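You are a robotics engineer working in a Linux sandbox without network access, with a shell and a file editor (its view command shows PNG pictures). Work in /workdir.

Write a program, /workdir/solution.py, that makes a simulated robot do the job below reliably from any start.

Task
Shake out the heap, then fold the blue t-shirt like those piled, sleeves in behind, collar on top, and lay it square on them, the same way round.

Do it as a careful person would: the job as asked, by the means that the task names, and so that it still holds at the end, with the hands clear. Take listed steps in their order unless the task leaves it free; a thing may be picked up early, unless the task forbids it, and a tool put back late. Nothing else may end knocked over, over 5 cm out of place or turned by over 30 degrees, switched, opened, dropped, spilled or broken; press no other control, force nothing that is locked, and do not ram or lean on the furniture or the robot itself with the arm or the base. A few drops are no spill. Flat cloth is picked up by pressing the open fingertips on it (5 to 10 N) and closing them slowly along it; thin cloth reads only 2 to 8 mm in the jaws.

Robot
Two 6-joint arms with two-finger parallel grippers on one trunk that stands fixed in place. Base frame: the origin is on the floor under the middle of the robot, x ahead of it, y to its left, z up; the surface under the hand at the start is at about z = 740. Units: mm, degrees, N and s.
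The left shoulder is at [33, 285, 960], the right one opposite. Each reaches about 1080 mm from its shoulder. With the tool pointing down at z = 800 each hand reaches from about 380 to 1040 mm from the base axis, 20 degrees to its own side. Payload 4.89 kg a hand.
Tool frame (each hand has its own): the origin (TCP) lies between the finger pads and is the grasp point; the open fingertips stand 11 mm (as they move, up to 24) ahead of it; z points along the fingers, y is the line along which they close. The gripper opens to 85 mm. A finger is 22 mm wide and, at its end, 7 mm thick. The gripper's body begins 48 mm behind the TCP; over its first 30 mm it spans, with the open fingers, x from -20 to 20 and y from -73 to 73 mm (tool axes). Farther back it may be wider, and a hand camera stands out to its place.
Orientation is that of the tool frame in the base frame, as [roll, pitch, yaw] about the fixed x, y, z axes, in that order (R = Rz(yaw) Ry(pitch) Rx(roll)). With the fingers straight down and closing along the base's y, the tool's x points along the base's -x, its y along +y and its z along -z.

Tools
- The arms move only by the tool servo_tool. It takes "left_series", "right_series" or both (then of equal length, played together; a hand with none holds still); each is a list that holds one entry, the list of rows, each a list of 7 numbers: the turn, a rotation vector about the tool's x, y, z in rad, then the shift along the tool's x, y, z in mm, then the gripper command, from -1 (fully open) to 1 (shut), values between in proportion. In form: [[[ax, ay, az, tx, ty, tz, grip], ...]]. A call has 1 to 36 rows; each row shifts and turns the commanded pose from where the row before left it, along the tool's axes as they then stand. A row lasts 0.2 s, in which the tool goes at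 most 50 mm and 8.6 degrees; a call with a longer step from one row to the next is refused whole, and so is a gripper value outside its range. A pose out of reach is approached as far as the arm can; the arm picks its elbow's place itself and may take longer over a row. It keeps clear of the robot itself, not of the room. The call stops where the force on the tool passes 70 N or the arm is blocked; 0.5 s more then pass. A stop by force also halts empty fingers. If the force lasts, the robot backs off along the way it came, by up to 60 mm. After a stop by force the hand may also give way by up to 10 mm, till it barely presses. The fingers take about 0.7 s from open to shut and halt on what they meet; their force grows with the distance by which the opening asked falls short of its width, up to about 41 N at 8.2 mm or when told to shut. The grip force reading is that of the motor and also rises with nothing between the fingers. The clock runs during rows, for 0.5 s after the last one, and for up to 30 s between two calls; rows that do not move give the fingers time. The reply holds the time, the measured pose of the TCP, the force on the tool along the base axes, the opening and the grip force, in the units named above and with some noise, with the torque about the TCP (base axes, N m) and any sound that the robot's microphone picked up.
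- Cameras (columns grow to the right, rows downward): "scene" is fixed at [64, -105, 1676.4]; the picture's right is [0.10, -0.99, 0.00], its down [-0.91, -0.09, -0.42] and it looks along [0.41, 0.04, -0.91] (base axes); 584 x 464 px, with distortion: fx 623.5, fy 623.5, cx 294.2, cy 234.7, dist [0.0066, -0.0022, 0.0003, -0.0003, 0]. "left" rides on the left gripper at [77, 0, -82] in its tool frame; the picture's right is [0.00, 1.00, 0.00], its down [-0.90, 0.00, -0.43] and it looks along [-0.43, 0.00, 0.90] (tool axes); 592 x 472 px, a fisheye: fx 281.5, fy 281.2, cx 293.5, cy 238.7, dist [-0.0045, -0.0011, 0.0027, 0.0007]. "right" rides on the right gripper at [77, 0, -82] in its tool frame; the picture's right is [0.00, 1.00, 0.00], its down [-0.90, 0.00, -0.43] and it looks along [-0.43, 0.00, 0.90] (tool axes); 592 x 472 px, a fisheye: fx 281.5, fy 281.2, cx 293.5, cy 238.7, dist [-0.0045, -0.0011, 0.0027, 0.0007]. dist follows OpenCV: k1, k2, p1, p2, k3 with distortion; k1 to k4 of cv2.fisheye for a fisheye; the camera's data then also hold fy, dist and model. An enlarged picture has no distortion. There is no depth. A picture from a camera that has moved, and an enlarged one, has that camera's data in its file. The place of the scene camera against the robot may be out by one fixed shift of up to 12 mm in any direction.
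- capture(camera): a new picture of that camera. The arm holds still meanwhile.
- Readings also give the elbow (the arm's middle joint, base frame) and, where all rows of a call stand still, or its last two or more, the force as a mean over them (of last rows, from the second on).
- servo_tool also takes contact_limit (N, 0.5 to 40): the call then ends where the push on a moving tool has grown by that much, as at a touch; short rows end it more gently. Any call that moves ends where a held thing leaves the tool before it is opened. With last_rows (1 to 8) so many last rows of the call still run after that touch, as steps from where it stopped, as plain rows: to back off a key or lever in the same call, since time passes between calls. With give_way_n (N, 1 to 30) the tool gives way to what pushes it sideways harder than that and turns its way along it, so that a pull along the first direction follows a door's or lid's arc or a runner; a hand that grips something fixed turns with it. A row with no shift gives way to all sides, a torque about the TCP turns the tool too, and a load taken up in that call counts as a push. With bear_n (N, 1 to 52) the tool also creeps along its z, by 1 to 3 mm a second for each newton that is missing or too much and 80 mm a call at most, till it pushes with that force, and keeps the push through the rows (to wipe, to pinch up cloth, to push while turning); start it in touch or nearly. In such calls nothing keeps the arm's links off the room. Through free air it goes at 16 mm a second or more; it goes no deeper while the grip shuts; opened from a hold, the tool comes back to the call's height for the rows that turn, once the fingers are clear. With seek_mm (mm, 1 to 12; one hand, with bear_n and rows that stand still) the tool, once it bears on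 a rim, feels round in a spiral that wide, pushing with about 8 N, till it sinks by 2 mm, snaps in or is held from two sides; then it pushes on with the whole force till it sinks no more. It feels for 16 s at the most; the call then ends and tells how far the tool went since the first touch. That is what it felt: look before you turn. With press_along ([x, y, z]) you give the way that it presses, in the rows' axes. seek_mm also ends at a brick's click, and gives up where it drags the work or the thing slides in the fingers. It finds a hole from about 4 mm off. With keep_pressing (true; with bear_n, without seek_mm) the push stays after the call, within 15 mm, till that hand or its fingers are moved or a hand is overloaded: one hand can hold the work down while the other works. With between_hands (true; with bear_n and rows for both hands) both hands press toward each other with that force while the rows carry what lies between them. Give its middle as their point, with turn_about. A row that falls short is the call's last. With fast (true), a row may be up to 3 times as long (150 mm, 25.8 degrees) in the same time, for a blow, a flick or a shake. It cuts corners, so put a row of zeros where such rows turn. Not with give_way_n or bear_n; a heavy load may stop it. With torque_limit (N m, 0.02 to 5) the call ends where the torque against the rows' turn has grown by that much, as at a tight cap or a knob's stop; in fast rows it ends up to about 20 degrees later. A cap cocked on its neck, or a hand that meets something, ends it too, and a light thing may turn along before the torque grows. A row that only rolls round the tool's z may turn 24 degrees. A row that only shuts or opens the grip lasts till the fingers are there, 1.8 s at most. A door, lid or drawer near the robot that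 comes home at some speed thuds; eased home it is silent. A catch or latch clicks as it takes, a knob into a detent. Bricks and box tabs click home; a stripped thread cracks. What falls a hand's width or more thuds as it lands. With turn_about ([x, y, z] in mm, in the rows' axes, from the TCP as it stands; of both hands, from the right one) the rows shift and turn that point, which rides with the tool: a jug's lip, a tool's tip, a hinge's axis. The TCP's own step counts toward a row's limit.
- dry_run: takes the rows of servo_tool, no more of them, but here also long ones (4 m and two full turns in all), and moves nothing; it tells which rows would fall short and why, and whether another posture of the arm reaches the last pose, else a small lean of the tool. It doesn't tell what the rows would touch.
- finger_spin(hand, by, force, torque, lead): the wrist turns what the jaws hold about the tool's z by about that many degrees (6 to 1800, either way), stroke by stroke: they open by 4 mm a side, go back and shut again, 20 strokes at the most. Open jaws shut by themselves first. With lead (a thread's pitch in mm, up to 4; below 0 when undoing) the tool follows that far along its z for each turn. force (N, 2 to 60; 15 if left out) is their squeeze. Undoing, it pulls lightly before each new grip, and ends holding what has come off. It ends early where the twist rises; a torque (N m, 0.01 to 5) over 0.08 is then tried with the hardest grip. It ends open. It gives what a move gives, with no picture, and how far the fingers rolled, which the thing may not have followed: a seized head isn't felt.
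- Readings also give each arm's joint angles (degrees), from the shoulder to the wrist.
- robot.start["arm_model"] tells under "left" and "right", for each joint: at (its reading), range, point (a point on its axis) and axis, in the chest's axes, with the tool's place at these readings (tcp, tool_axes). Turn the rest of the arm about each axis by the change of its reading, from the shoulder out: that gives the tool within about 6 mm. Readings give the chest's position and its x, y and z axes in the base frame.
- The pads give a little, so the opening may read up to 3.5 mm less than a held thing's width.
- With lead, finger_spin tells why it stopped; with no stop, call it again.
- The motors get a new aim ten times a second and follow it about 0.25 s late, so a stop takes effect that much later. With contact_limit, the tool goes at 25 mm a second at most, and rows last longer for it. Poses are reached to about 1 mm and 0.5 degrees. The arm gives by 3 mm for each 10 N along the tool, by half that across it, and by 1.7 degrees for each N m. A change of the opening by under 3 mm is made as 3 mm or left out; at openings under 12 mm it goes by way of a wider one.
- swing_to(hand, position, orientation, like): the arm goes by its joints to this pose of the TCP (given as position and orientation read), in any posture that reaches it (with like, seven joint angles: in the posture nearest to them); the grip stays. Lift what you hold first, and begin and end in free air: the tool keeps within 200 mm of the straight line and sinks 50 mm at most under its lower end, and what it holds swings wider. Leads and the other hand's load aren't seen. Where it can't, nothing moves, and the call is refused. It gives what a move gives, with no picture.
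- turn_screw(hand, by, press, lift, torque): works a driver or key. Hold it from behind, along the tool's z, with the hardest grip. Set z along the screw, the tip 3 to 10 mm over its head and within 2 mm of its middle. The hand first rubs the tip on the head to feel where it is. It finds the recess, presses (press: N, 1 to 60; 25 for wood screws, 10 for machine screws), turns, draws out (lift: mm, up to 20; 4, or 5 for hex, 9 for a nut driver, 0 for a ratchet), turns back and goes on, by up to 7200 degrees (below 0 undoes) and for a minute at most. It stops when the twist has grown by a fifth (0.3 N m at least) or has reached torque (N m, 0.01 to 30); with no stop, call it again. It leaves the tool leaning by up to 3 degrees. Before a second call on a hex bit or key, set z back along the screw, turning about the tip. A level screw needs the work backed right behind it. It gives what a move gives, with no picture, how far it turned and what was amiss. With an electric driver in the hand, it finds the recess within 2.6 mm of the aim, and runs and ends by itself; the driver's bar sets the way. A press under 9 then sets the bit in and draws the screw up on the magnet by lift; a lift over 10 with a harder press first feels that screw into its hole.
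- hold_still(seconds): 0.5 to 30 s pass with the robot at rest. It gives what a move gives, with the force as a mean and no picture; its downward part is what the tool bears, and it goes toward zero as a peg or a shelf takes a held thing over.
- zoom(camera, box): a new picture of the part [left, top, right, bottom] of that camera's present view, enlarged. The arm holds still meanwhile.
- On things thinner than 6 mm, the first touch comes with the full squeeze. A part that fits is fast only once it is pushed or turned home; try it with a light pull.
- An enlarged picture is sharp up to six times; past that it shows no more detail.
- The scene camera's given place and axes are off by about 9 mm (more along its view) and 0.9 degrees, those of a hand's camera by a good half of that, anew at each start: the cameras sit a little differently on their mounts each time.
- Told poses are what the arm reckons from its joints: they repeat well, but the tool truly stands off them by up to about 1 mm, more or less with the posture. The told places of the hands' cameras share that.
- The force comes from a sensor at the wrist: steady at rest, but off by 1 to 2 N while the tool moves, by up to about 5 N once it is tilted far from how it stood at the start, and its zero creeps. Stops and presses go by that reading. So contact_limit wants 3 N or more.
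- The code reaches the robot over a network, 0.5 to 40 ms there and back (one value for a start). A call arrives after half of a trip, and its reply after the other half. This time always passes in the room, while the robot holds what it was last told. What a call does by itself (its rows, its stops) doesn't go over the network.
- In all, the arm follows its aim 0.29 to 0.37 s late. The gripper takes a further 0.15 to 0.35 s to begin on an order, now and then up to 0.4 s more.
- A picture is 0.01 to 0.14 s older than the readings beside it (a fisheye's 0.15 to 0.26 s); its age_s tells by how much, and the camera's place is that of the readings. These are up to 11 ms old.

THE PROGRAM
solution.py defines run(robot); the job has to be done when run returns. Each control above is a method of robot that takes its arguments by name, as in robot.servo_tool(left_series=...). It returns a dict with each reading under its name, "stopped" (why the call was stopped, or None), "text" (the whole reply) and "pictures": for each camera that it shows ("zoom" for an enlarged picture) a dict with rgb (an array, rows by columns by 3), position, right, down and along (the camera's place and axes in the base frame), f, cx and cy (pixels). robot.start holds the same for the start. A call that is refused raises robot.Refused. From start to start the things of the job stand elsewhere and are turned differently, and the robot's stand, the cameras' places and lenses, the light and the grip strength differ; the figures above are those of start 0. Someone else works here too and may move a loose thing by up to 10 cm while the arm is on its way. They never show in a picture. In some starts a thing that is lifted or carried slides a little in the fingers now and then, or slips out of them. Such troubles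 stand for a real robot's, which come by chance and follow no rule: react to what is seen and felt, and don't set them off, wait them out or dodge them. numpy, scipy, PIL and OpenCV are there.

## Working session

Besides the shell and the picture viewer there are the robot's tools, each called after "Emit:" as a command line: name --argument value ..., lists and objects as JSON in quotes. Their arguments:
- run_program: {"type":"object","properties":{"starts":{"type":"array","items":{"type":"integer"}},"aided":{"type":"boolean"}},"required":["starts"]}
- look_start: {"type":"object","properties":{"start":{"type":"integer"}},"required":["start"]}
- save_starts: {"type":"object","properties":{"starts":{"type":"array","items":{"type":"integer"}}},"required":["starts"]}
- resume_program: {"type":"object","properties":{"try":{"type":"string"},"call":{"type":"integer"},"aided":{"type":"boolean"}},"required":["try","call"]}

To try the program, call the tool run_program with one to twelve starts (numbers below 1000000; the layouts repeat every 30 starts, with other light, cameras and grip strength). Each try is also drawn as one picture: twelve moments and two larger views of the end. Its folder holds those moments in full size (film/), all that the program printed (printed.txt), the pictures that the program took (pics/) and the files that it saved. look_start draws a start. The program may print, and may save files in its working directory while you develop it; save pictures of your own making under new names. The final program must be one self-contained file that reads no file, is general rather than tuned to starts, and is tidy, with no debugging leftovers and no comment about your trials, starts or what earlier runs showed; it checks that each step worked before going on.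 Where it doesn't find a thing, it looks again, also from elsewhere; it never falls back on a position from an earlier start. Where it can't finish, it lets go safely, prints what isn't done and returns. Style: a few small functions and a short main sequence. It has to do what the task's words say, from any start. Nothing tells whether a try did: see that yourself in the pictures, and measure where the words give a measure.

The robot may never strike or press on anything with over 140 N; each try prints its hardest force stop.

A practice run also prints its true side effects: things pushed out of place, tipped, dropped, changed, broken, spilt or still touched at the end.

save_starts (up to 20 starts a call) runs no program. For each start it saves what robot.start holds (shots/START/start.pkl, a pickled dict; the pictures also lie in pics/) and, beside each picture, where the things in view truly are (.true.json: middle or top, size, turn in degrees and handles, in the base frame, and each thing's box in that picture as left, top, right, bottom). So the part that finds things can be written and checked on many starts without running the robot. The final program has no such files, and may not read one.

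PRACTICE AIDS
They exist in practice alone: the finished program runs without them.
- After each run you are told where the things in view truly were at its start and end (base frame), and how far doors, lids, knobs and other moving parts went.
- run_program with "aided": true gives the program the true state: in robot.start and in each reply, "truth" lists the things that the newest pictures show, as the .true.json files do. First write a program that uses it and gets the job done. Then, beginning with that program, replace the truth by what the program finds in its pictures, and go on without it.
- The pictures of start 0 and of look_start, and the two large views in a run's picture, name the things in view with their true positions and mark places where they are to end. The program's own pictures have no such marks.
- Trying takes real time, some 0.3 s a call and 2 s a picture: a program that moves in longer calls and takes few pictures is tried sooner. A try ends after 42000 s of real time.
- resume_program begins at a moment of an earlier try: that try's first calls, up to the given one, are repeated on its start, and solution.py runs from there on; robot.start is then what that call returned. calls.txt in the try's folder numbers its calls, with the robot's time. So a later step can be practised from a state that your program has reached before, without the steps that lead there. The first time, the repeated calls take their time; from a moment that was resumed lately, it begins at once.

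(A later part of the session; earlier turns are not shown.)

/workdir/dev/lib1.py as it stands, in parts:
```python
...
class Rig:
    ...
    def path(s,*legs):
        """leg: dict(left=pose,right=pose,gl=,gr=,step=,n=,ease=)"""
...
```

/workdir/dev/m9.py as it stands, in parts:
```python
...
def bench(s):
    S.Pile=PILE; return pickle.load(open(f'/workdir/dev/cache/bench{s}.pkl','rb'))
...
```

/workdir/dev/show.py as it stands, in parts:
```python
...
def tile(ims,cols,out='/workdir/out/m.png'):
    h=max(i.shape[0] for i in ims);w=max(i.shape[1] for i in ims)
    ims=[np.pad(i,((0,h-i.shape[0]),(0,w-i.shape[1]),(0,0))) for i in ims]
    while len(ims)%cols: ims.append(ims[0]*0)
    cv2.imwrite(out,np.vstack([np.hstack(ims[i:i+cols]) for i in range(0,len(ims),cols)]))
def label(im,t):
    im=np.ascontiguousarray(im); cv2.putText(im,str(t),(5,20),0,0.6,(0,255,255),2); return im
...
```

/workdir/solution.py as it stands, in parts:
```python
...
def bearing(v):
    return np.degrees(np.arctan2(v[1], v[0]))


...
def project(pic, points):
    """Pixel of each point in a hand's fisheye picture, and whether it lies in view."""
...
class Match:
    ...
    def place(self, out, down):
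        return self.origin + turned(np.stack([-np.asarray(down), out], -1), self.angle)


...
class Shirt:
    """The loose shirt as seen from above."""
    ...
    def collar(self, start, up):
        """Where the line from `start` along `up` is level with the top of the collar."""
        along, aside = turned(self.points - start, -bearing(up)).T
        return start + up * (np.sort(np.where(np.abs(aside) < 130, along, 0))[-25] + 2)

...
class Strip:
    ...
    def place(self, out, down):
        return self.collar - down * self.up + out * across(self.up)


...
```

```bash
cd /workdir; cat dev/p2_see.py; cat dev/p3_shirt.py
```

```text
# ---------------------------------------------------------------- seeing

CELL = 2.0
WOOD = -0.41        # blueness of the table
GRID = np.stack(np.meshgrid(np.arange(100, 1300, CELL), np.arange(-860, 940, CELL), indexing="ij"), -1)

# Half of the flat shirt's outline: mm to the side of its middle, mm down from the collar.
COLLAR, SHOULDER, ARMPIT, HEM = (80, 0), (207, 66), (234, 275), (230, 677)
BODY = [[(-80, 0), (-40, 20), (40, 20), COLLAR, SHOULDER], [(234, 295), (232, 480)]]
SLEEVES = [[SHOULDER, (368, 177), (283, 280), ARMPIT]], [[SHOULDER, (339, 219), (281, 305), (234, 288)]]
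PRINT = 186
CORNER = [[(231, 540), HEM, (90, 677)]]
FOLDED = [(0, 8), (70, 0), (85, 14), (137, 22), (137, 352), (0, 352)]


def project(pic, points):
    """Pixel of each point in a hand's fisheye picture, and whether it lies in view."""
    d = points - np.asarray(pic["position"])
    x, y, z = d @ np.asarray(pic["right"]), d @ np.asarray(pic["down"]), d @ np.asarray(pic["along"])
    r = np.hypot(x, y) + 1e-9
    angle = np.arctan2(r, z)
    scale = angle * np.polyval([*pic["dist"][::-1], 1], angle ** 2) / r
    u, v = pic["cx"] + pic["f"] * x * scale, pic["cy"] + pic["fy"] * y * scale
    rows, columns = pic["rgb"].shape[:2]
    return u, v, (angle < 1.0) & (u > 1) & (v > 1) & (u < columns - 2) & (v < rows - 2)


def blueness(pic):
    """log(blue / red), balanced on the wood; nan on the dark fingers."""
    rgb = cv2.GaussianBlur(np.asarray(pic["rgb"], np.float32), (0, 0), 0.7) + 3
    blue, bright = np.log(rgb[..., 2] / rgb[..., 0]), rgb.max(2)
    wood = (blue < -0.2) & (bright > 90)
    if wood.sum() > 3000:
        blue -= np.median(blue[wood]) - WOOD
    dark = (bright < 0.3 * np.percentile(bright, 90)) & (blue < 0.55)
    blue[cv2.dilate(cv2.morphologyEx(dark.astype("u1"), cv2.MORPH_OPEN, disc(4)), disc(4)) > 0] = np.nan
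    return blue


def disc(mm):
    return cv2.getStructuringElement(cv2.MORPH_ELLIPSE, (2 * int(mm / CELL) + 1,) * 2)


def plan(pics, z):
    """Blueness of the plane at height z on GRID, from the picture that sees each place best."""
    points = np.dstack([GRID[::4, ::4], np.full(GRID[::4, ::4].shape[:2], z)])
    fine = [(np.indices(GRID.shape[:2])[k] / 4).astype("f4") for k in (1, 0)]
    total, weights = 0, 0
    for pic in pics:
        u, v, seen = project(pic, points)
        worth = seen * (np.linalg.norm(points - np.asarray(pic["position"]), axis=2) / 500) ** -16
        u, v, worth = (cv2.remap(a.astype("f4"), *fine, cv2.INTER_LINEAR) for a in (u, v, worth))
        blue = cv2.remap(blueness(pic), u, v, cv2.INTER_LINEAR, borderValue=np.nan)
        worth[np.isnan(blue)] = 0
        total, weights = total + np.nan_to_num(blue) * worth, weights + worth
    return np.where(weights > 0, total / np.maximum(weights, 1e-30), np.nan)


def largest(mask):
    count, labels, stats, _ = cv2.connectedComponentsWithStats(mask.astype("u1"))
    return labels == 1 + np.argmax(stats[1:, cv2.CC_STAT_AREA]) if count > 1 else labels > 0


def filled(mask):
    outlines, _ = cv2.findContours(mask.astype("u1"), cv2.RETR_EXTERNAL, cv2.CHAIN_APPROX_NONE)
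    return cv2.drawContours(np.zeros(mask.shape, "u1"), outlines, -1, 1, -1) > 0


def blue_parts(blue):
    core = cv2.morphologyEx((blue > 0.45).astype("u1"), cv2.MORPH_OPEN, disc(4))
    return (cv2.dilate(core, disc(4)) > 0) & (blue > 0.12)


def lettering(blue, mask):
    """The points of the pale print that lie within a mask of cloth."""
    shade = cv2.medianBlur((np.nan_to_num(blue, nan=1).clip(0, 1) * 255).astype("u1"), 31) / 255
    return GRID[(cv2.erode(mask.astype("u1"), disc(8)) > 0) & (blue < shade - 0.3)]


def rim(mask, blue):
    """Points and outward normals of the mask's outline where it borders on wood."""
    outlines, _ = cv2.findContours(mask.astype("u1"), cv2.RETR_EXTERNAL, cv2.CHAIN_APPROX_NONE)
    j, i = np.vstack([o[::2, 0] for o in outlines]).T
    slope = np.stack([g[i, j] for g in np.gradient(cv2.GaussianBlur(mask.astype("f4"), (0, 0), 2.5))], -1)
    normals = -slope / (np.linalg.norm(slope, axis=1, keepdims=True) + 1e-9)
    points = GRID[i, j] + normals * CELL / 2
    real = at(blue, points + 7 * normals) < -0.1
    return points[real], normals[real]


def at(chart, points):
    cells = np.clip(np.round((points - GRID[0, 0]) / CELL).astype(int), 0, np.array(chart.shape) - 1)
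    return chart[cells[..., 0], cells[..., 1]]


def turned(points, degrees):
    c, s = unit(degrees)
    return np.asarray(points, float) @ np.array([[c, s], [-s, c]])


def pattern(lines, side=1):
    """Points and outward normals along lines of corners, in a frame whose x points to the collar."""
    lines = [np.array([(-down, side * out) for out, down in line], float) for line in lines]
    points, normals = [], []
    for a, b in (pair for line in lines for pair in zip(line, line[1:])):
        length = np.linalg.norm(b - a)
        n = int(np.ceil(length / 12))
        points += [a + (b - a) * (k + 0.5) / n for k in range(n)]
        normals += [-side * across((b - a) / length)] * n
    return np.array(points), np.array(normals)


class Match:
    """A pattern drawn onto an outline: its origin, the bearing of its x and the share of it that fits."""

    def __init__(self, edge, shape, centre, angle):
        points, normals = edge
        tree, middle = cKDTree(np.c_[points, 14 * normals]), shape[0].mean(0)
        for limit in (25, 20, 16, 13, 11, 11, 11):
            own, facing = turned(shape[0] - middle, angle), turned(shape[1], angle)
            distance, k = tree.query(np.c_[centre + own, 14 * facing])
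            fits = distance < limit
            lever = np.c_[facing, np.sum(across(own) * facing, 1) / 100][fits]
            off = np.sum((points[k] - centre - own) * facing, 1)[fits]
            shift = np.linalg.solve(lever.T @ lever + 0.3 * np.eye(3), lever.T @ off)
            centre, angle = centre + shift[:2], angle + np.degrees(shift[2] / 100)
        self.origin, self.angle = centre - turned(middle, angle), angle
        self.share, self.misfit = fits.mean(), np.minimum(distance, 11).mean()

    def place(self, out, down):
        return self.origin + turned(np.stack([-np.asarray(down), out], -1), self.angle)


def matches(edge, shape, angles, about=None, count=8):
    """The likeliest places of a pattern on an outline, found by votes."""
    points, normals = edge[0][::2], edge[1][::2]
    peaks = []
    for angle in angles if len(points) > 20 else ():
        i, j = np.nonzero(normals @ turned(shape[1], angle).T > 0.93)
        votes = points[i] - turned(shape[0] - shape[0].mean(0), angle)[j]
        if about is not None:
            votes = votes[np.linalg.norm(votes - about, axis=1) < 110]
        box = np.histogram2d(*votes.T, bins=(120, 180), range=((100, 1300), (-860, 940)))[0]
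        box = cv2.GaussianBlur(box, (3, 3), 0.8)
        k = np.unravel_index(np.argmax(box), box.shape)
        peaks.append((-box[k], angle, GRID[0, 0] + 10 * np.array(k) + 5))
    return [Match(edge, shape, centre, angle) for _, angle, centre in sorted(peaks)[:count]]


class Pile:
    """The folded shirts: middle, bearing of the collar, size and height of the top."""

    def __init__(self, pic, about=None, top=TABLE + 45):
        blue = plan([pic], top - 6)
        self.mask = mask = filled(blue_parts(blue))
        if not mask.any():
            raise Trouble("the pile is not in view")
        edge, shape = rim(mask, blue), [np.vstack(a) for a in zip(pattern([FOLDED]), pattern([FOLDED], -1))]
        found = matches(edge, shape, range(0, 360, 4), about)
        found += [Match(edge, shape, m.origin + turned(shape[0].mean(0), m.angle), m.angle + 180) for m in found]
        best = min(found, key=lambda m: m.misfit, default=None)
        if best is None or best.share < 0.5:
            raise Trouble("the pile is not in view")
        self.angle, self.top, self.share = (best.angle + 180) % 360 - 180, top, best.share
        points, normals = turned(edge[0] - best.origin, -best.angle), turned(edge[1], -best.angle)

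        def side(axis, sign, expected):
            own = points[(sign * normals[:, axis] > 0.8) & (np.abs(points[:, axis] - expected) < 15)
                         & (np.abs(points - [-FOLDED[-1][1] / 2, 0]) < 200).all(1), axis]
            return sign * np.percentile(sign * own, 85 if expected == 0 else 50) if len(own) > 10 else expected

        half, length = FOLDED[-2]
        collar, fold, left, right = side(0, 1, 0), side(0, -1, -length), side(1, 1, half), side(1, -1, -half)
        self.length, self.width = collar - fold, left - right
        self.centre = best.place((left + right) / 2, -(collar + fold) / 2)
        self.left = self.centre[1] + np.abs(unit(self.angle)[::-1]) @ [self.length, self.width] / 2
        self.print = self.print_on(blue, mask)

    def print_on(self, blue, mask):
        """The lettering on top, in the pile's own axes."""
        points = lettering(blue, mask)
        return turned(points[self.covers(points, 0)] - self.centre, -self.angle)

    def is_topped(self, pic):
        """Whether a shirt now lies face up and square on the pile, with nothing hanging over its edges."""
        blue = plan([pic], self.top + 4)
        mask = filled(blue_parts(blue))
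        new = GRID[mask & (cv2.dilate(self.mask.astype("u1"), disc(4)) == 0)]
        over, text = np.sum(self.covers(new, 90) & ~self.covers(new, 20)) * CELL ** 2, self.print_on(blue, mask)
        note("topped", "over", over, "print", len(self.print), len(text), self.print.mean(0), len(text) and text.mean(0))  #DBG
        if over > 120 or len(text) < 0.6 * len(self.print):
            return False
        slope = np.polyfit(text[:, 1], text[:, 0], 1)[0]
        note("slope", slope)  #DBG
        return abs(slope) < 0.12 and (np.abs(text.mean(0) - [LENGTH / 2 - PRINT, 0]) < [20, 22]).all()

    def covers(self, points, margin):
        own = np.abs(turned(points - self.centre, -self.angle))
        return (own[..., 0] < self.length / 2 + margin) & (own[..., 1] < self.width / 2 + margin)


class Bench:
    """The table's edges and the pile."""

    def __init__(self, pics):
        blue = plan(pics, TABLE)
        wood = cv2.morphologyEx((blue < -0.2).astype("u1"), cv2.MORPH_OPEN, disc(10)) > 0
        wood &= largest(cv2.dilate((wood | blue_parts(blue)).astype("u1"), disc(6)))
        xs, ys = GRID[wood.sum(1) * CELL > 200, 0, 0], GRID[0, wood.sum(0) * CELL > 200, 1]
        if not len(xs) or not len(ys):
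            raise Trouble("the table is not in view")
        self.near, self.far, self.left = xs[0], xs[-1], ys[-1]
        self.pile = Pile(pics[-1])

    def workable(self, points):
        """Whether the fingers can come down on the table at these points."""
        x, y = points[..., 0], points[..., 1]
        return ((x > max(self.near + 22, 345)) & (x < self.far - 88) & (y < self.left - 14)
                & ~self.pile.covers(points, 42))


class Shirt:
    """The loose shirt as seen from above."""

    def __init__(self, pics, bench, z=TABLE + 5):
        self.bench, self.blue = bench, plan(pics, z)
        off = np.maximum.reduce([GRID[..., 0] - bench.far, GRID[..., 1] - bench.left, bench.near - GRID[..., 0]])
        self.blue[bench.pile.covers(GRID, 22) | (off > 70)] = np.nan
        parts = blue_parts(self.blue)
        self.blue[(off > -12) & ~parts] = WOOD
        self.mask = filled(largest(cv2.morphologyEx(parts.astype("u1"), cv2.MORPH_CLOSE, disc(6))))
        self.points = GRID[self.mask]
        if len(self.points) * CELL ** 2 < 6000:
            raise Trouble("the shirt is not in view")
        self.edge = rim(self.mask, self.blue)
        self.depth = cv2.distanceTransform(self.mask.astype("u1"), cv2.DIST_L2, 5) * CELL
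        self.lettering = lettering(self.blue, self.mask)

    def tip(self, hand, score):
        """The point in reach, a little inside the outline, at which `score` is highest."""
        inside = GRID[self.depth >= 16]
        inside = inside[self.bench.workable(inside) & (radius(hand, inside) < 1000)]
        if not len(inside):
            raise Trouble("the shirt lies out of reach")
        return inside[np.argmax(score(inside))]

    def axis(self):
        """The direction, to the left, of the outline's longest chord, and its length."""
        hull = cv2.convexHull(self.points.astype("f4"))[:, 0]
        chords = (hull[:, None] - hull).reshape(-1, 2)
        chord = chords[np.argmax(np.linalg.norm(chords, axis=1))]
        return unit((bearing(chord) + 20) % 180 - 20), np.linalg.norm(chord)

    def last_cloth(self, start, way, inset):
        """Going from `start` along `way`: the point that lies `inset` before the cloth ends."""
        line = start + np.arange(0, 160.0)[:, None] * way
        return line[np.argmin(np.r_[at(self.mask, line[:-1]), False])] - inset * way

    def collar(self, start, up):
        """Where the line from `start` along `up` is level with the top of the collar."""
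        along, aside = turned(self.points - start, -bearing(up)).T
        return start + up * (np.sort(np.where(np.abs(aside) < 130, along, 0))[-25] + 2)

    def flanks(self):
        """The sides of the shirt that lie flat from collar to armpit, the clearest first."""
        found = []
        for side in (1, -1):
            shapes = [pattern(BODY + sleeve, side) for sleeve in SLEEVES]
            fits = [Flank(self, m, side) for s in shapes for m in matches(self.edge, s, range(0, 360, 6), count=5)]
            found += sorted(fits, key=lambda f: -f.score)[:1]
        return sorted(found, key=lambda f: -f.score)

    def free_side(self):
        """Shoulder and hem corner of the near side of a shirt that lies doubled from collar to hem, or None."""
        shapes = [pattern([[(150, 36)] + sleeve[0]]) for sleeve in SLEEVES]
        fits = [m for shape in shapes for m in matches(self.edge, shape, range(30, 85, 6), count=4)]
        sleeve = min(fits, key=lambda m: m.misfit, default=None)
        if sleeve is None or sleeve.share < 0.72:
            return None
        due, top = sleeve.place(*HEM), sleeve.place(205, 80)
        corner = self.tip(RIGHT, lambda p: p @ unit(sleeve.angle + 150) - 1e4 * (np.linalg.norm(p - due, axis=1) > 240))
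        if 460 < np.linalg.norm(corner - sleeve.place(355, 195)) < 590:
            return {LEFT: self.tip(LEFT, lambda p: -np.linalg.norm(p - top, axis=1)), RIGHT: corner}


class Flank:
    """One side of the shirt: shoulder, sleeve and side seam, and the hem's corner if it lies square."""

    def __init__(self, shirt, match, side):
        self.shirt, self.side, share, body = shirt, side, match.share, pattern(BODY, side)
        self.match = match = Match(shirt.edge, body, match.origin + turned(body[0].mean(0), match.angle), match.angle)
        self.up, self.out = unit(match.angle), side * unit(match.angle + 90)
        out, down = np.meshgrid(np.arange(0, 200, 20), np.arange(90, 500, 20))
        self.score = (share + match.share) / 2 - 2 * np.mean(at(shirt.blue, match.place(side * out, down)) < -0.1)
        shape = pattern(CORNER, side)
        expected = match.origin + turned(shape[0].mean(0), match.angle)
        corners = matches(shirt.edge, shape, match.angle + np.arange(-18, 19, 6), expected, 3)
        self.corner = min(corners, key=lambda m: m.misfit, default=None)
        own = turned(shirt.lettering - match.origin, -match.angle)
        self.lettering = np.sum((np.abs(own[:, 0] + PRINT) < 45) & (np.abs(own[:, 1]) < 110)) * CELL ** 2

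    def square(self):
        if self.corner is None or self.corner.share < 0.75:
            return False
        seam = self.corner.place(self.side * HEM[0], HEM[1]) - self.match.place(self.side * ARMPIT[0], ARMPIT[1])
        return abs(np.linalg.norm(seam) - HEM[1] + ARMPIT[1]) < 40 and abs(seam @ self.out) < 45

    def shoulder(self, out):
        return self.shirt.last_cloth(self.match.place(self.side * out, 100), self.up, 20)

    def hem(self, out):
        return self.shirt.last_cloth(self.corner.place(self.side * out, HEM[1] - 60), -unit(self.corner.angle), 20)

    def hem_corner(self):
        """The corner between side seam and hem, if there is one near its due place."""
        due = self.match.place(self.side * HEM[0], HEM[1])
        corner = self.shirt.tip(RIGHT, lambda p: p @ (0.5 * self.out - self.up)
                                - 1e4 * (np.linalg.norm(p - due, axis=1) > 170))
        return corner if np.linalg.norm(corner - due) <= 170 else None

    def sleeve(self):
        """The outermost point of the sleeve at which the left hand can pinch it, or None."""
        points = self.match.place(self.side * np.array([332, 318, 305, 290, 275]), [186, 190, 190, 175, 155])
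        points = points[(at(self.shirt.depth, points) > 14) & self.shirt.bench.workable(points)]
        return min(points, key=lambda p: max(radius(LEFT, p), 950), default=None)

    def crease(self):
        """The ends, at shoulder and hem, of the fold on the other side, if it is straight and in its place."""
        up, left = turned(self.shirt.points - self.match.origin, -self.match.angle).T
        stations = np.linspace(60, 635, 30)
        out = np.array([np.max(-self.side * left[np.abs(up + s) < 4], initial=0) for s in stations]) + CELL / 2
        line = robust_line(stations, out)
        ends = self.match.place(-self.side * np.polyval(line, [50, 650]), [50, 650])
        halves = np.polyval(line, 50), (self.corner.place(self.side * HEM[0], 650) - ends[1]) @ self.out - HEM[0]
        wave = np.abs(out - np.polyval(line, stations)).max()
        note("crease", np.array(halves), wave)  #DBG
        return ends if wave < 14 and (np.abs(np.subtract(halves, WIDTH / 2)) < [18, 25]).all() else None


class Strip:
    """The shirt with both sides folded in and its collar to the left, measured along its length."""

    def __init__(self, shirt):
        self.shirt, centre = shirt, shirt.points.mean(0)
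        along, aside = turned(shirt.points - centre, -90).T
        stations = np.linspace(along.max() - 60, along.min() + 35, 40)
        slices = [aside[np.abs(along - s) < 4] for s in stations]
        sides = np.array([(s.max(), s.min()) if len(s) else (0, 0) for s in slices]).T
        lines = [robust_line(stations, side) for side in sides]
        self.bulge = max(np.max(sign * (s - np.polyval(k, stations))) for sign, s, k in zip((1, -1), sides, lines))
        self.widths = np.polyval(lines[0] - lines[1], stations[[0, -1]]) + CELL
        slope, offset = (lines[0] + lines[1]) / 2
        self.up = unit(90 + np.degrees(np.arctan(slope)))
        self.collar = shirt.collar(centre - [offset, 0], self.up)
        points, normals = shirt.edge
        down, out = (self.collar - points) @ self.up, (points - self.collar) @ across(self.up)
        on = (normals @ self.up < -0.8) & (np.abs(out) < 115) & (down > 100)
        slope, self.length = robust_line(out[on], down[on]) if on.sum() > 12 else (0, down.max())
        self.skew = abs(slope) * self.widths[1] / 2

    def neat(self, length):
        return (abs(self.length - length) < 0.04 * length and (np.abs(self.widths - WIDTH - 4) < 20).all()
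                and self.bulge < 13 and self.skew < 14)

    def place(self, out, down):
        return self.collar - down * self.up + out * across(self.up)


def robust_line(x, y):
    weights = np.ones(len(x))
    for _ in range(8):
        line = np.polyfit(x, y, 1, w=weights)
        weights = 1 / np.hypot(y - np.polyval(line, x), 3)
    return line
```

View /workdir/out/m.png

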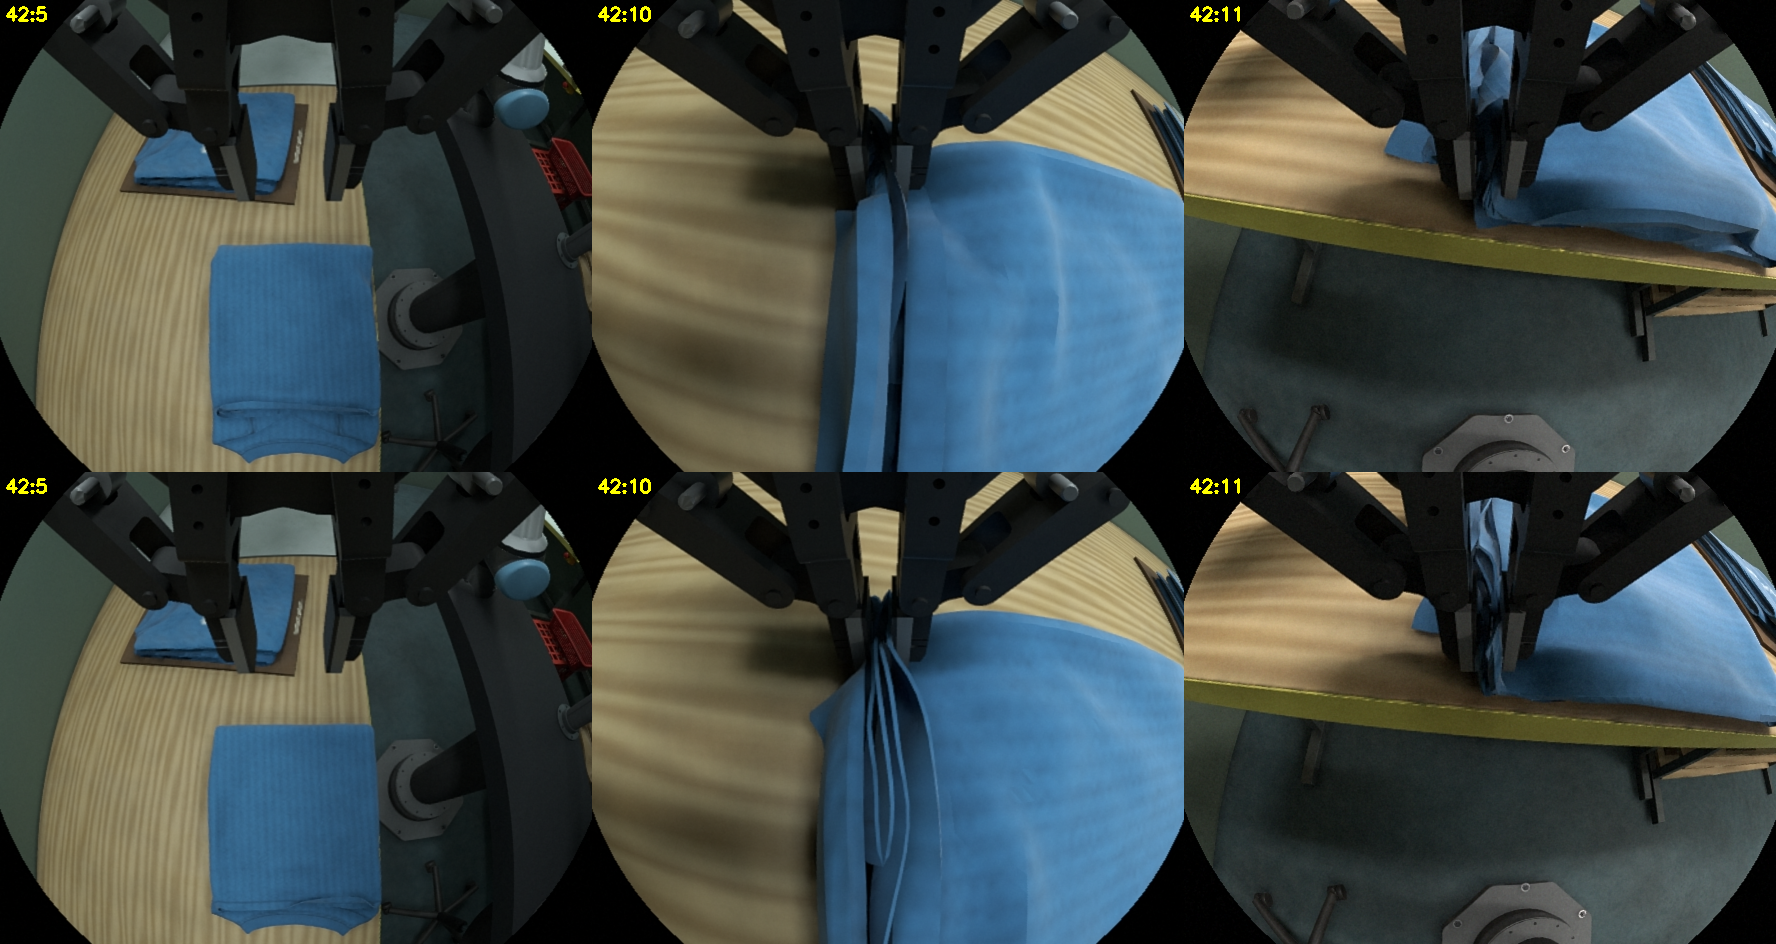

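```bash
cd /workdir; cat dev/pk.py; cat dev/r0.py; cat dev/fv.py; cat dev/t9.py; ls dev; ls runs
```

```text
# enhanced close view of a packet's collar end: pk.py run... (uses the last 'strip' line with len<450 in the log)
import sys,re; sys.path.insert(0,'/workdir/dev')
from show import *
ims=[]
for run in sys.argv[1:]:
    lines=open(f'/workdir/runs/{run}/log.txt').read().split('\n'); found=[]
    for i,l in enumerate(lines):
        if l.startswith('strip'):
            v=[float(a) for a in re.findall(r'-?\d+\.?\d*',l)]
            if v[3]<450: found.append((int(re.findall(r'#(\d+) cap left',"\n".join(lines[:i]))[-1]),*v[:4]))
    for n,x,y,a,L in found:
        d=pickle.load(open(glob.glob(f'/workdir/runs/{run}/c{n:03d}_*.pkl')[0],'rb'))
        up=np.array([np.cos(np.radians(a)),np.sin(np.radians(a))]); le=np.array([-up[1],up[0]])
        res=0.6
        D,O=np.meshgrid(np.arange(-25,160,res),np.arange(170,-170,-res),indexing='ij')
        pts=np.array([x,y])-D[...,None]*up+O[...,None]*le
        u,v,_=project(d['pic'],np.dstack([pts,np.full(D.shape,748.)]).reshape(-1,3))
        im=cv2.remap(d['pic']['rgb'][:,:,::-1].copy(),u.reshape(D.shape).astype('f4'),v.reshape(D.shape).astype('f4'),cv2.INTER_CUBIC)
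        g=im[...,0].astype('f4'); m=np.median(g[150:280,150:400]); blue=im[...,0]>im[...,2]
        e=np.clip(128+(g-m)*5,0,255).astype('u1'); im[blue]=np.dstack([e]*3)[blue]
        for dd in range(0,160,20):
            for o in (-138,-112,-80,0,80,112,138): cv2.drawMarker(im,(int((170-o)/res),int((dd+25)/res)),(0,0,255),0,5)
            cv2.putText(im,str(dd),(0,int((dd+25)/res)+4),0,.4,(255,255,255),1)
        ims.append(label(im,f'{run} L{L:.0f} H{2*L-671:.0f}'))
tile(ims,3)


def resumed(robot, length):
    """State of 021_start42 at call 81; finishes the half fold."""
    arms = Arms(Logged(robot))
    bench = Bench.__new__(Bench); bench.near, bench.far, bench.left = 378.0, 1088.0, 666.0
    pile = bench.pile = Pile.__new__(Pile)
    pile.centre, pile.angle, pile.left, pile.length, pile.width, pile.top = np.array([717.5, -312.5]), -5.68, -154.65, 355, 280, TABLE + 45
    arms.corner = np.array([bench.far, bench.left])
    arms.mount[LEFT] = attitude([0, 0, 0, -90, 0, 0]).inv().apply([-2.1, -4.7, 0])
    arms.mount[RIGHT] = attitude([0, 0, 0, 90, 0, 0]).inv().apply([1.4, 7.1, 0])
    hold, up, side, held, collar = Hold(arms), unit(UP), 106, 639.05, np.array([529.9, 323.5])
    hang = held - length - ROLL
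    end = collar - up * (length - hang - 4)
    hold.go(hold.to(end - up * (hang - 50), TABLE + hang - 45, step=45), hold.to(end - up * 40, TABLE + 65, step=45),
            hold.to(end, TABLE + 18, step=30))
    clear = {RIGHT: pose(RIGHT, end + across(up) * side - up * 190, TABLE + 200, 20)}
    let_go(arms, HANDS, 55 * up, clear, rise=-5)
    packet = close_look(arms, bench, collar - up * 175); tell_strip(packet)
    return arms, bench, packet


def views(arms, bench):
    pile = bench.pile
    snap(arms, "end", ("scene",))
    note("topped", pile.is_topped(arms.picture(RIGHT)))
    for p in (above(RIGHT, pile.centre, 90), {RIGHT: pose(RIGHT, pile.centre + [90, -200], TABLE + 170, 90)}):
        arms.go(p); snap(arms, "turned", (RIGHT,))
UP = 89.62
# final view: packet in the pile's true frame.  fv.py run:n ...
import sys; sys.path.insert(0,'/workdir/dev')
from show import *
from lay import LAY
L={v[0]:v for v in LAY.values()}
def final(run,n,z=795,res=1.,pile=None):
    d=pickle.load(open(glob.glob(f'/workdir/runs/{run}/c{int(n):03d}_*.pkl')[0],'rb'))
    _,_,px,py,ang=L[int(run.split('start')[1])%30]
    if pile: px,py,ang=pile
    a=np.radians(ang); up=np.array([np.cos(a),np.sin(a)]); lf=np.array([-up[1],up[0]])
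    U,V=np.meshgrid(np.arange(230,-230,-res),np.arange(200,-200,-res),indexing='ij')
    P=np.dstack([px+U*up[0]+V*lf[0],py+U*up[1]+V*lf[1],0*U+z])
    u,v,_=project(d['pic'],P)
    im=cv2.remap(d['pic']['rgb'][:,:,::-1].copy(),u.astype('f4'),v.astype('f4'),cv2.INTER_CUBIC)
    f=lambda a,b:(int((200-b)/res),int((230-a)/res))
    cv2.rectangle(im,f(186,143),f(-186,-143),(0,255,255),1)
    fn=lambda p:f((p[:2]-[px,py])@up,(p[:2]-[px,py])@lf)
    return label(marks(im,d,fn),run+':'+str(n))
if __name__=='__main__':
    tile([final(*a.split(':')[:2],*map(float,a.split(':')[2:])) for a in sys.argv[1:]],min(4,len(sys.argv)-1))
# decisions of the present code on old looks
import sys,os,time,re; sys.path[:0]=['/workdir','/workdir/dev']; os.chdir('/tmp/w')
import solution as S, numpy as np, looks as L
S.note=lambda *a: (V or a[0] in('crease','neat','strip')) and print('      ',*[round(float(x),2) if isinstance(x,(float,np.floating)) else x for x in a])
V=len(sys.argv)>2
def stub(name):
    def f(arms,bench,*a,**k):
        print('   ->',name,[ {h:np.round(p) for h,p in x.items()} if isinstance(x,dict) else (np.round(x,1) if isinstance(x,np.ndarray) else type(x).__name__) for x in a])
    return f
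for n in 'shake_heap shake_by_tip spread_by_ends spread_by_side fold_far_side fold_in_half lay_on_pile take_off_pile'.split(): setattr(S,n,stub(n))
S.snap=lambda *a,**k:None
class A:
    def __init__(s,run,n): s.p={'left':L.pic(run,n)['pic'],'right':L.pic(run,n+1)['pic']}
    def picture(s,h): return s.p[h]
    def go(s,*a): pass
for run,n,last in L.looks(sys.argv[1]):
    log=open(f'/workdir/runs/{run}/log.txt').read()
    done=eval(re.search(rf'#{n+1} cap right.*\n=== look (\[.*?\])',log)[1]); fin=eval(re.search(r'finished (\[.*?\])',log)[1])
    print(run,n,done[-1:],'   old:',fin[len(done):][:1])
    if done[:1]!=['survey']: done=['survey']+done
    if done[-1]=='half': continue
    try: print('   =',S.advance(A(run,n),L.bench(run),done))
    except S.Trouble as e: print('  TROUBLE',e)
cache
debug.py
e1.py
e10.py
e11.py
e2.py
e3.py
e4.py
e5.py
e6.py
e7.py
e8.py
e9.py
fv.py
gap.py
gap2.py
geo.py
k1.py
kin.py
lay.py
layouts.py
lib0.py
lib1.py
looks.py
m2.py
m3.py
m4.py
m5.py
m6.py
m7.py
m8.py
m9.py
mall.sh
mk.sh
mkr.sh
mock.py
mont.py
mont2.py
mr.py
old_p1c.py
old_p1d.py
old_p3c.py
old_p3d.py
old_p3e.py
old_p4.py
old_p4b.py
old_p4c.py
old_p4d.py
old_p4e.py
old_p4f.py
old_p4g.py
p1_arms.py
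p2_see.py
p3_shirt.py
p4_do.py
pk.py
r0.py
r1.py
r2.py
r3.py
r4.py
show.py
sol_021.py
st.py
t1.py
t2.py
t3.py
t4.py
t5.py
t6.py
t7.py
t8.py
t9.py
tc.py
tv.py
v.py
vv.py
004_start3
005_start0
005_start1
005_start2
005_start4
005_start5
005_start6
006_start13
006_start19
006_start20
006_start21
006_start23
006_start25
006_start27
006_start29
006_start3
006_start5
006_start8
006_start9
007_start0
007_start1
007_start2
007_start3
007_start4
007_start5
007_start6
007_start7
007_start8
007_start9
008_start10
008_start11
008_start12
008_start13
008_start14
008_start15
008_start16
008_start17
008_start18
008_start19
009_start20
009_start21
009_start22
009_start23
009_start24
009_start25
009_start26
009_start27
009_start28
009_start29
010_start5
011_start5
012_start5
013_start5
014_start5
015_start5
016_start30
016_start31
016_start33
016_start34
016_start39
016_start42
016_start44
016_start45
016_start49
016_start52
016_start54
016_start56
017_start33
017_start39
017_start42
017_start49
017_start54
017_start56
018_start33
018_start34
018_start39
018_start42
018_start49
018_start56
019_start34
019_start49
019_start56
020_start31
020_start33
020_start42
021_start31
021_start33
021_start34
021_start42
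021_start49
021_start56
022_start42
023_start42
024_start42
025_start0
025_start1
025_start2
025_start24
025_start26
025_start7
026_start42
027_start42
028_start42
```

```bash
cd /workdir; cat dev/looks.py; cat dev/show.py; grep -n "^strip" runs/02*/log.txt runs/018*/log.txt runs/019*/log.txt | awk '$0 ~ /len 3/' 
```

```text
# all saved looks (left+right picture pairs from the look poses) with bench and truth
import sys,re,glob,pickle; sys.path[:0]=['/workdir','/workdir/dev']
import solution as S, numpy as np
def pic(run,n): return pickle.load(open(glob.glob(f'/workdir/runs/{run}/c{int(n):03d}_*.pkl')[0],'rb'))
_b={}
def bench(run):
    if run not in _b:
        try: _b[run]=S.Bench([pic(run,2)['pic'],pic(run,3)['pic']])
        except Exception: _b[run]=pickle.load(open(f'/workdir/dev/cache/bench{int(run.split("start")[1])%30}.pkl','rb'))
    return _b[run]
def looks(pat):
    for d in sorted(glob.glob(f'/workdir/runs/{pat}')):
        run=d.split('/')[-1]; L=open(d+'/log.txt').read().split('\n')
        for i,l in enumerate(L):
            m=re.match(r'#(\d+) cap left',l)
            if m and 'cap right' in L[i+1] and L[i+2].startswith('==='):
                t=re.findall(r"'(\w+)'",L[i+2]); yield run,int(m[1]),t[-1] if t else 'start'
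def shirt(run,n):
    a,b=pic(run,n),pic(run,n+1)
    return S.Shirt([a['pic'],b['pic']],bench(run)),b['truth'] or a['truth']
import pickle,glob,sys,cv2,numpy as np
sys.path.insert(0,'/workdir/dev')
from geo import *
def load(pat):
    return [pickle.load(open(f,'rb')) for f in sorted(glob.glob(pat))]
def tile(ims,cols,out='/workdir/out/m.png'):
    h=max(i.shape[0] for i in ims);w=max(i.shape[1] for i in ims)
    ims=[np.pad(i,((0,h-i.shape[0]),(0,w-i.shape[1]),(0,0))) for i in ims]
    while len(ims)%cols: ims.append(ims[0]*0)
    cv2.imwrite(out,np.vstack([np.hstack(ims[i:i+cols]) for i in range(0,len(ims),cols)]))
def label(im,t):
    im=np.ascontiguousarray(im); cv2.putText(im,str(t),(5,20),0,0.6,(0,255,255),2); return im
def marks(im,d,fn):
    if d.get('truth'):
        for i,p in enumerate(d['truth']['own_corners']+[d['truth']['neck']]):
            u,v=fn(np.array(p)); cv2.circle(im,(int(u),int(v)),4,(0,0,255),1); cv2.putText(im,'ABCDN'[i],(int(u)+4,int(v)),0,.45,(0,0,255),1)
    return im
def top(d,res=2.,xr=(200,1100),yr=(-250,750),z=745):
    im,ok=ortho(d['pic'],z,xr,yr,res); im=im[:,:,::-1].copy()
    return marks(im,d,lambda p:((yr[1]-p[1])/res,(xr[1]-p[0])/res))
def raw(d,flip=True):
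    im=d['pic']['rgb'][:,:,::-1]; h,w=im.shape[:2]
    if flip: im=im[::-1,::-1]
    def fn(p):
        u,v,_=project(d['pic'],p); return (w-1-u,h-1-v) if flip else (u,v)
    return marks(im.copy(),d,fn)
import json
def pics(run):
    out=[]
    for f in sorted(glob.glob(f'{run}/pics/*.png')):
        p={k:(np.array(v) if isinstance(v,list) else v) for k,v in json.load(open(f[:-3]+'json')).items()}
        p['rgb']=cv2.imread(f)[:,:,::-1].copy(); out.append(dict(pic=p,name=f.split('/')[-1][:-4]))
    return out
runs/021_start31/log.txt:143:strip [605.8 335.2] 90.86 len 348.86 w [273.4 283.8] bulge 3.64 skew 0.34 letters 0
runs/021_start33/log.txt:143:strip [455.2 348.6] 90.66 len 361.46 w [274.5 285.8] bulge 1.89 skew 1.88 letters 0
runs/021_start34/log.txt:145:strip [644.5 380.3] 91.66 len 354.41 w [288.1 280.4] bulge 2.6 skew 1.16 letters 0
runs/021_start42/log.txt:137:strip [531.3 326.3] 90.18 len 350.27 w [270.9 289.8] bulge 2.84 skew 0.71 letters 0
runs/021_start49/log.txt:149:strip [459.5 351.7] 90.27 len 351.57 w [280.7 295. ] bulge 4.41 skew 1.03 letters 0
runs/021_start56/log.txt:147:strip [451.9 365.6] 93.32 len 350.75 w [285.2 291.2] bulge 5.74 skew 2.38 letters 0
runs/022_start42/log.txt:6:strip [526.3 324.9] 90.81 len 344.8 w [277.7 288.8] bulge 2.74 skew 1.1 letters 0
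runs/023_start42/log.txt:6:strip [530.6 326.3] 90.2 len 350.72 w [269.7 290.6] bulge 4.33 skew 2.1 letters 0
runs/024_start42/log.txt:6:strip [529.2 325.3] 90.56 len 350.5 w [270.9 290.2] bulge 3.64 skew 0.12 letters 0
runs/026_start42/log.txt:6:strip [528.3 323. ] 90.81 len 357.84 w [268.4 290.2] bulge 2.74 skew 0.26 letters 0
runs/027_start42/log.txt:6:strip [522.5 323.2] 92.75 len 375.94 w [267.4 279. ] bulge 10.43 skew 2.73 letters 0
runs/028_start42/log.txt:6:strip [522.9 325.1] 92.82 len 376.71 w [267.3 280.7] bulge 10.41 skew 4.33 letters 0
runs/018_start49/log.txt:183:strip [467.6 355. ] 89.09 len 366.48 w [293.  305.9] bulge 5.2 skew 1.01 letters 0
```

```bash
cd /workdir; cat > dev/t10.py <<'E'
# packet fits on saved close looks
import sys,os,re; sys.path[:0]=['/workdir','/workdir/dev']; os.makedirs('/tmp/w',exist_ok=True); os.chdir('/tmp/w')
import solution as S, numpy as np, looks as L, cv2, glob
from show import tile,label
ims=[]
for d in sorted(sum([glob.glob('/workdir/runs/'+p) for p in sys.argv[1:]],[])):
    run=d.split('/')[-1]; lines=open(d+'/log.txt').read().split('\n')
    for i,l in enumerate(lines):
        if not l.startswith('strip'): continue
        v=[float(a) for a in re.findall(r'-?\d+\.?\d*',l)]
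        if v[3]>450: continue
        n=int(re.findall(r'#(\d+) cap left',"\n".join(lines[:i]))[-1]); D=L.pic(run,n); pic=dict(D['pic'])
        b=L.bench('021_start42' if 'cap right' in lines[3] and len(lines)<90 else run)
        sh=S.Shirt([pic],b,S.TABLE+10); s=(S.Packet if hasattr(S,'Packet') else S.Strip)(sh)
        t=D['truth']; 
        print(run,s.collar.round(1),round(S.bearing(s.up),1),round(s.length,1),np.round(s.widths),round(s.bulge,1),round(s.skew,1), t and t['neck'])
        c=s.place(0,s.length/2); res=1.
        X,Y=np.meshgrid(np.arange(c[0]+180,c[0]-180,-res),np.arange(c[1]+220,c[1]-220,-res),indexing='ij')
        u,w,_=S.project(pic,np.dstack([X,Y,0*X+750])); im=cv2.remap(pic['rgb'][:,:,::-1].copy(),u.astype('f4'),w.astype('f4'),cv2.INTER_CUBIC)
        f=lambda p:(int(round(c[1]+220-p[1])),int(round(c[0]+180-p[0])))
        for p in sh.edge[0]: cv2.circle(im,f(p),0,(0,0,255),1)
        W=np.mean(s.widths)/2
        P=[s.place(W,0),s.place(W,s.length),s.place(-W,s.length),s.place(-W,0)]
        cv2.polylines(im,[np.array([f(p) for p in P])],True,(0,255,255),1); cv2.line(im,f(s.place(0,0)),f(s.place(0,s.length)),(0,255,255),1)
        ims.append(label(im,run))
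tile(ims,4)
E
python dev/t10.py '018_start49' '021*' '023*' '026*' '027*' '028*'
```

```text
018_start49 [470.7 355.7] 87.9 363.0 [291. 297.] 4.3 6.3 [480.0, 331.0, 742.0]
021_start31 [610.6 333.2] 90.8 348.6 [273. 284.] 3.1 0.2 [605.0, 322.0, 742.0]
021_start33 [455.1 347. ] 90.8 360.1 [275. 285.] 1.9 2.5 [466.0, 335.0, 742.0]
021_start34 [637.4 382.6] 91.6 354.3 [288. 281.] 3.1 1.0 [631.0, 367.0, 742.0]
021_start42 [533.7 331.9] 90.1 351.4 [271. 290.] 3.0 0.2 [532.0, 310.0, 742.0]
021_start49 [461.4 357.8] 90.1 352.5 [280. 295.] 4.5 1.2 [460.0, 343.0, 742.0]
021_start56 [448.4 370.3] 93.2 350.4 [285. 291.] 5.7 2.5 [452.0, 353.0, 742.0]
023_start42 [532.6 330.3] 90.2 350.4 [270. 291.] 2.3 2.2 [532.0, 309.0, 742.0]
026_start42 [530.4 327.1] 90.8 356.8 [269. 290.] 2.7 0.0 [533.0, 307.0, 742.0]
027_start42 [524.6 327.8] 92.7 375.6 [267. 279.] 10.4 2.4 [532.0, 306.0, 742.0]
028_start42 [525.  329.3] 92.8 376.1 [267. 281.] 10.4 3.8 [532.0, 307.0, 742.0]
```

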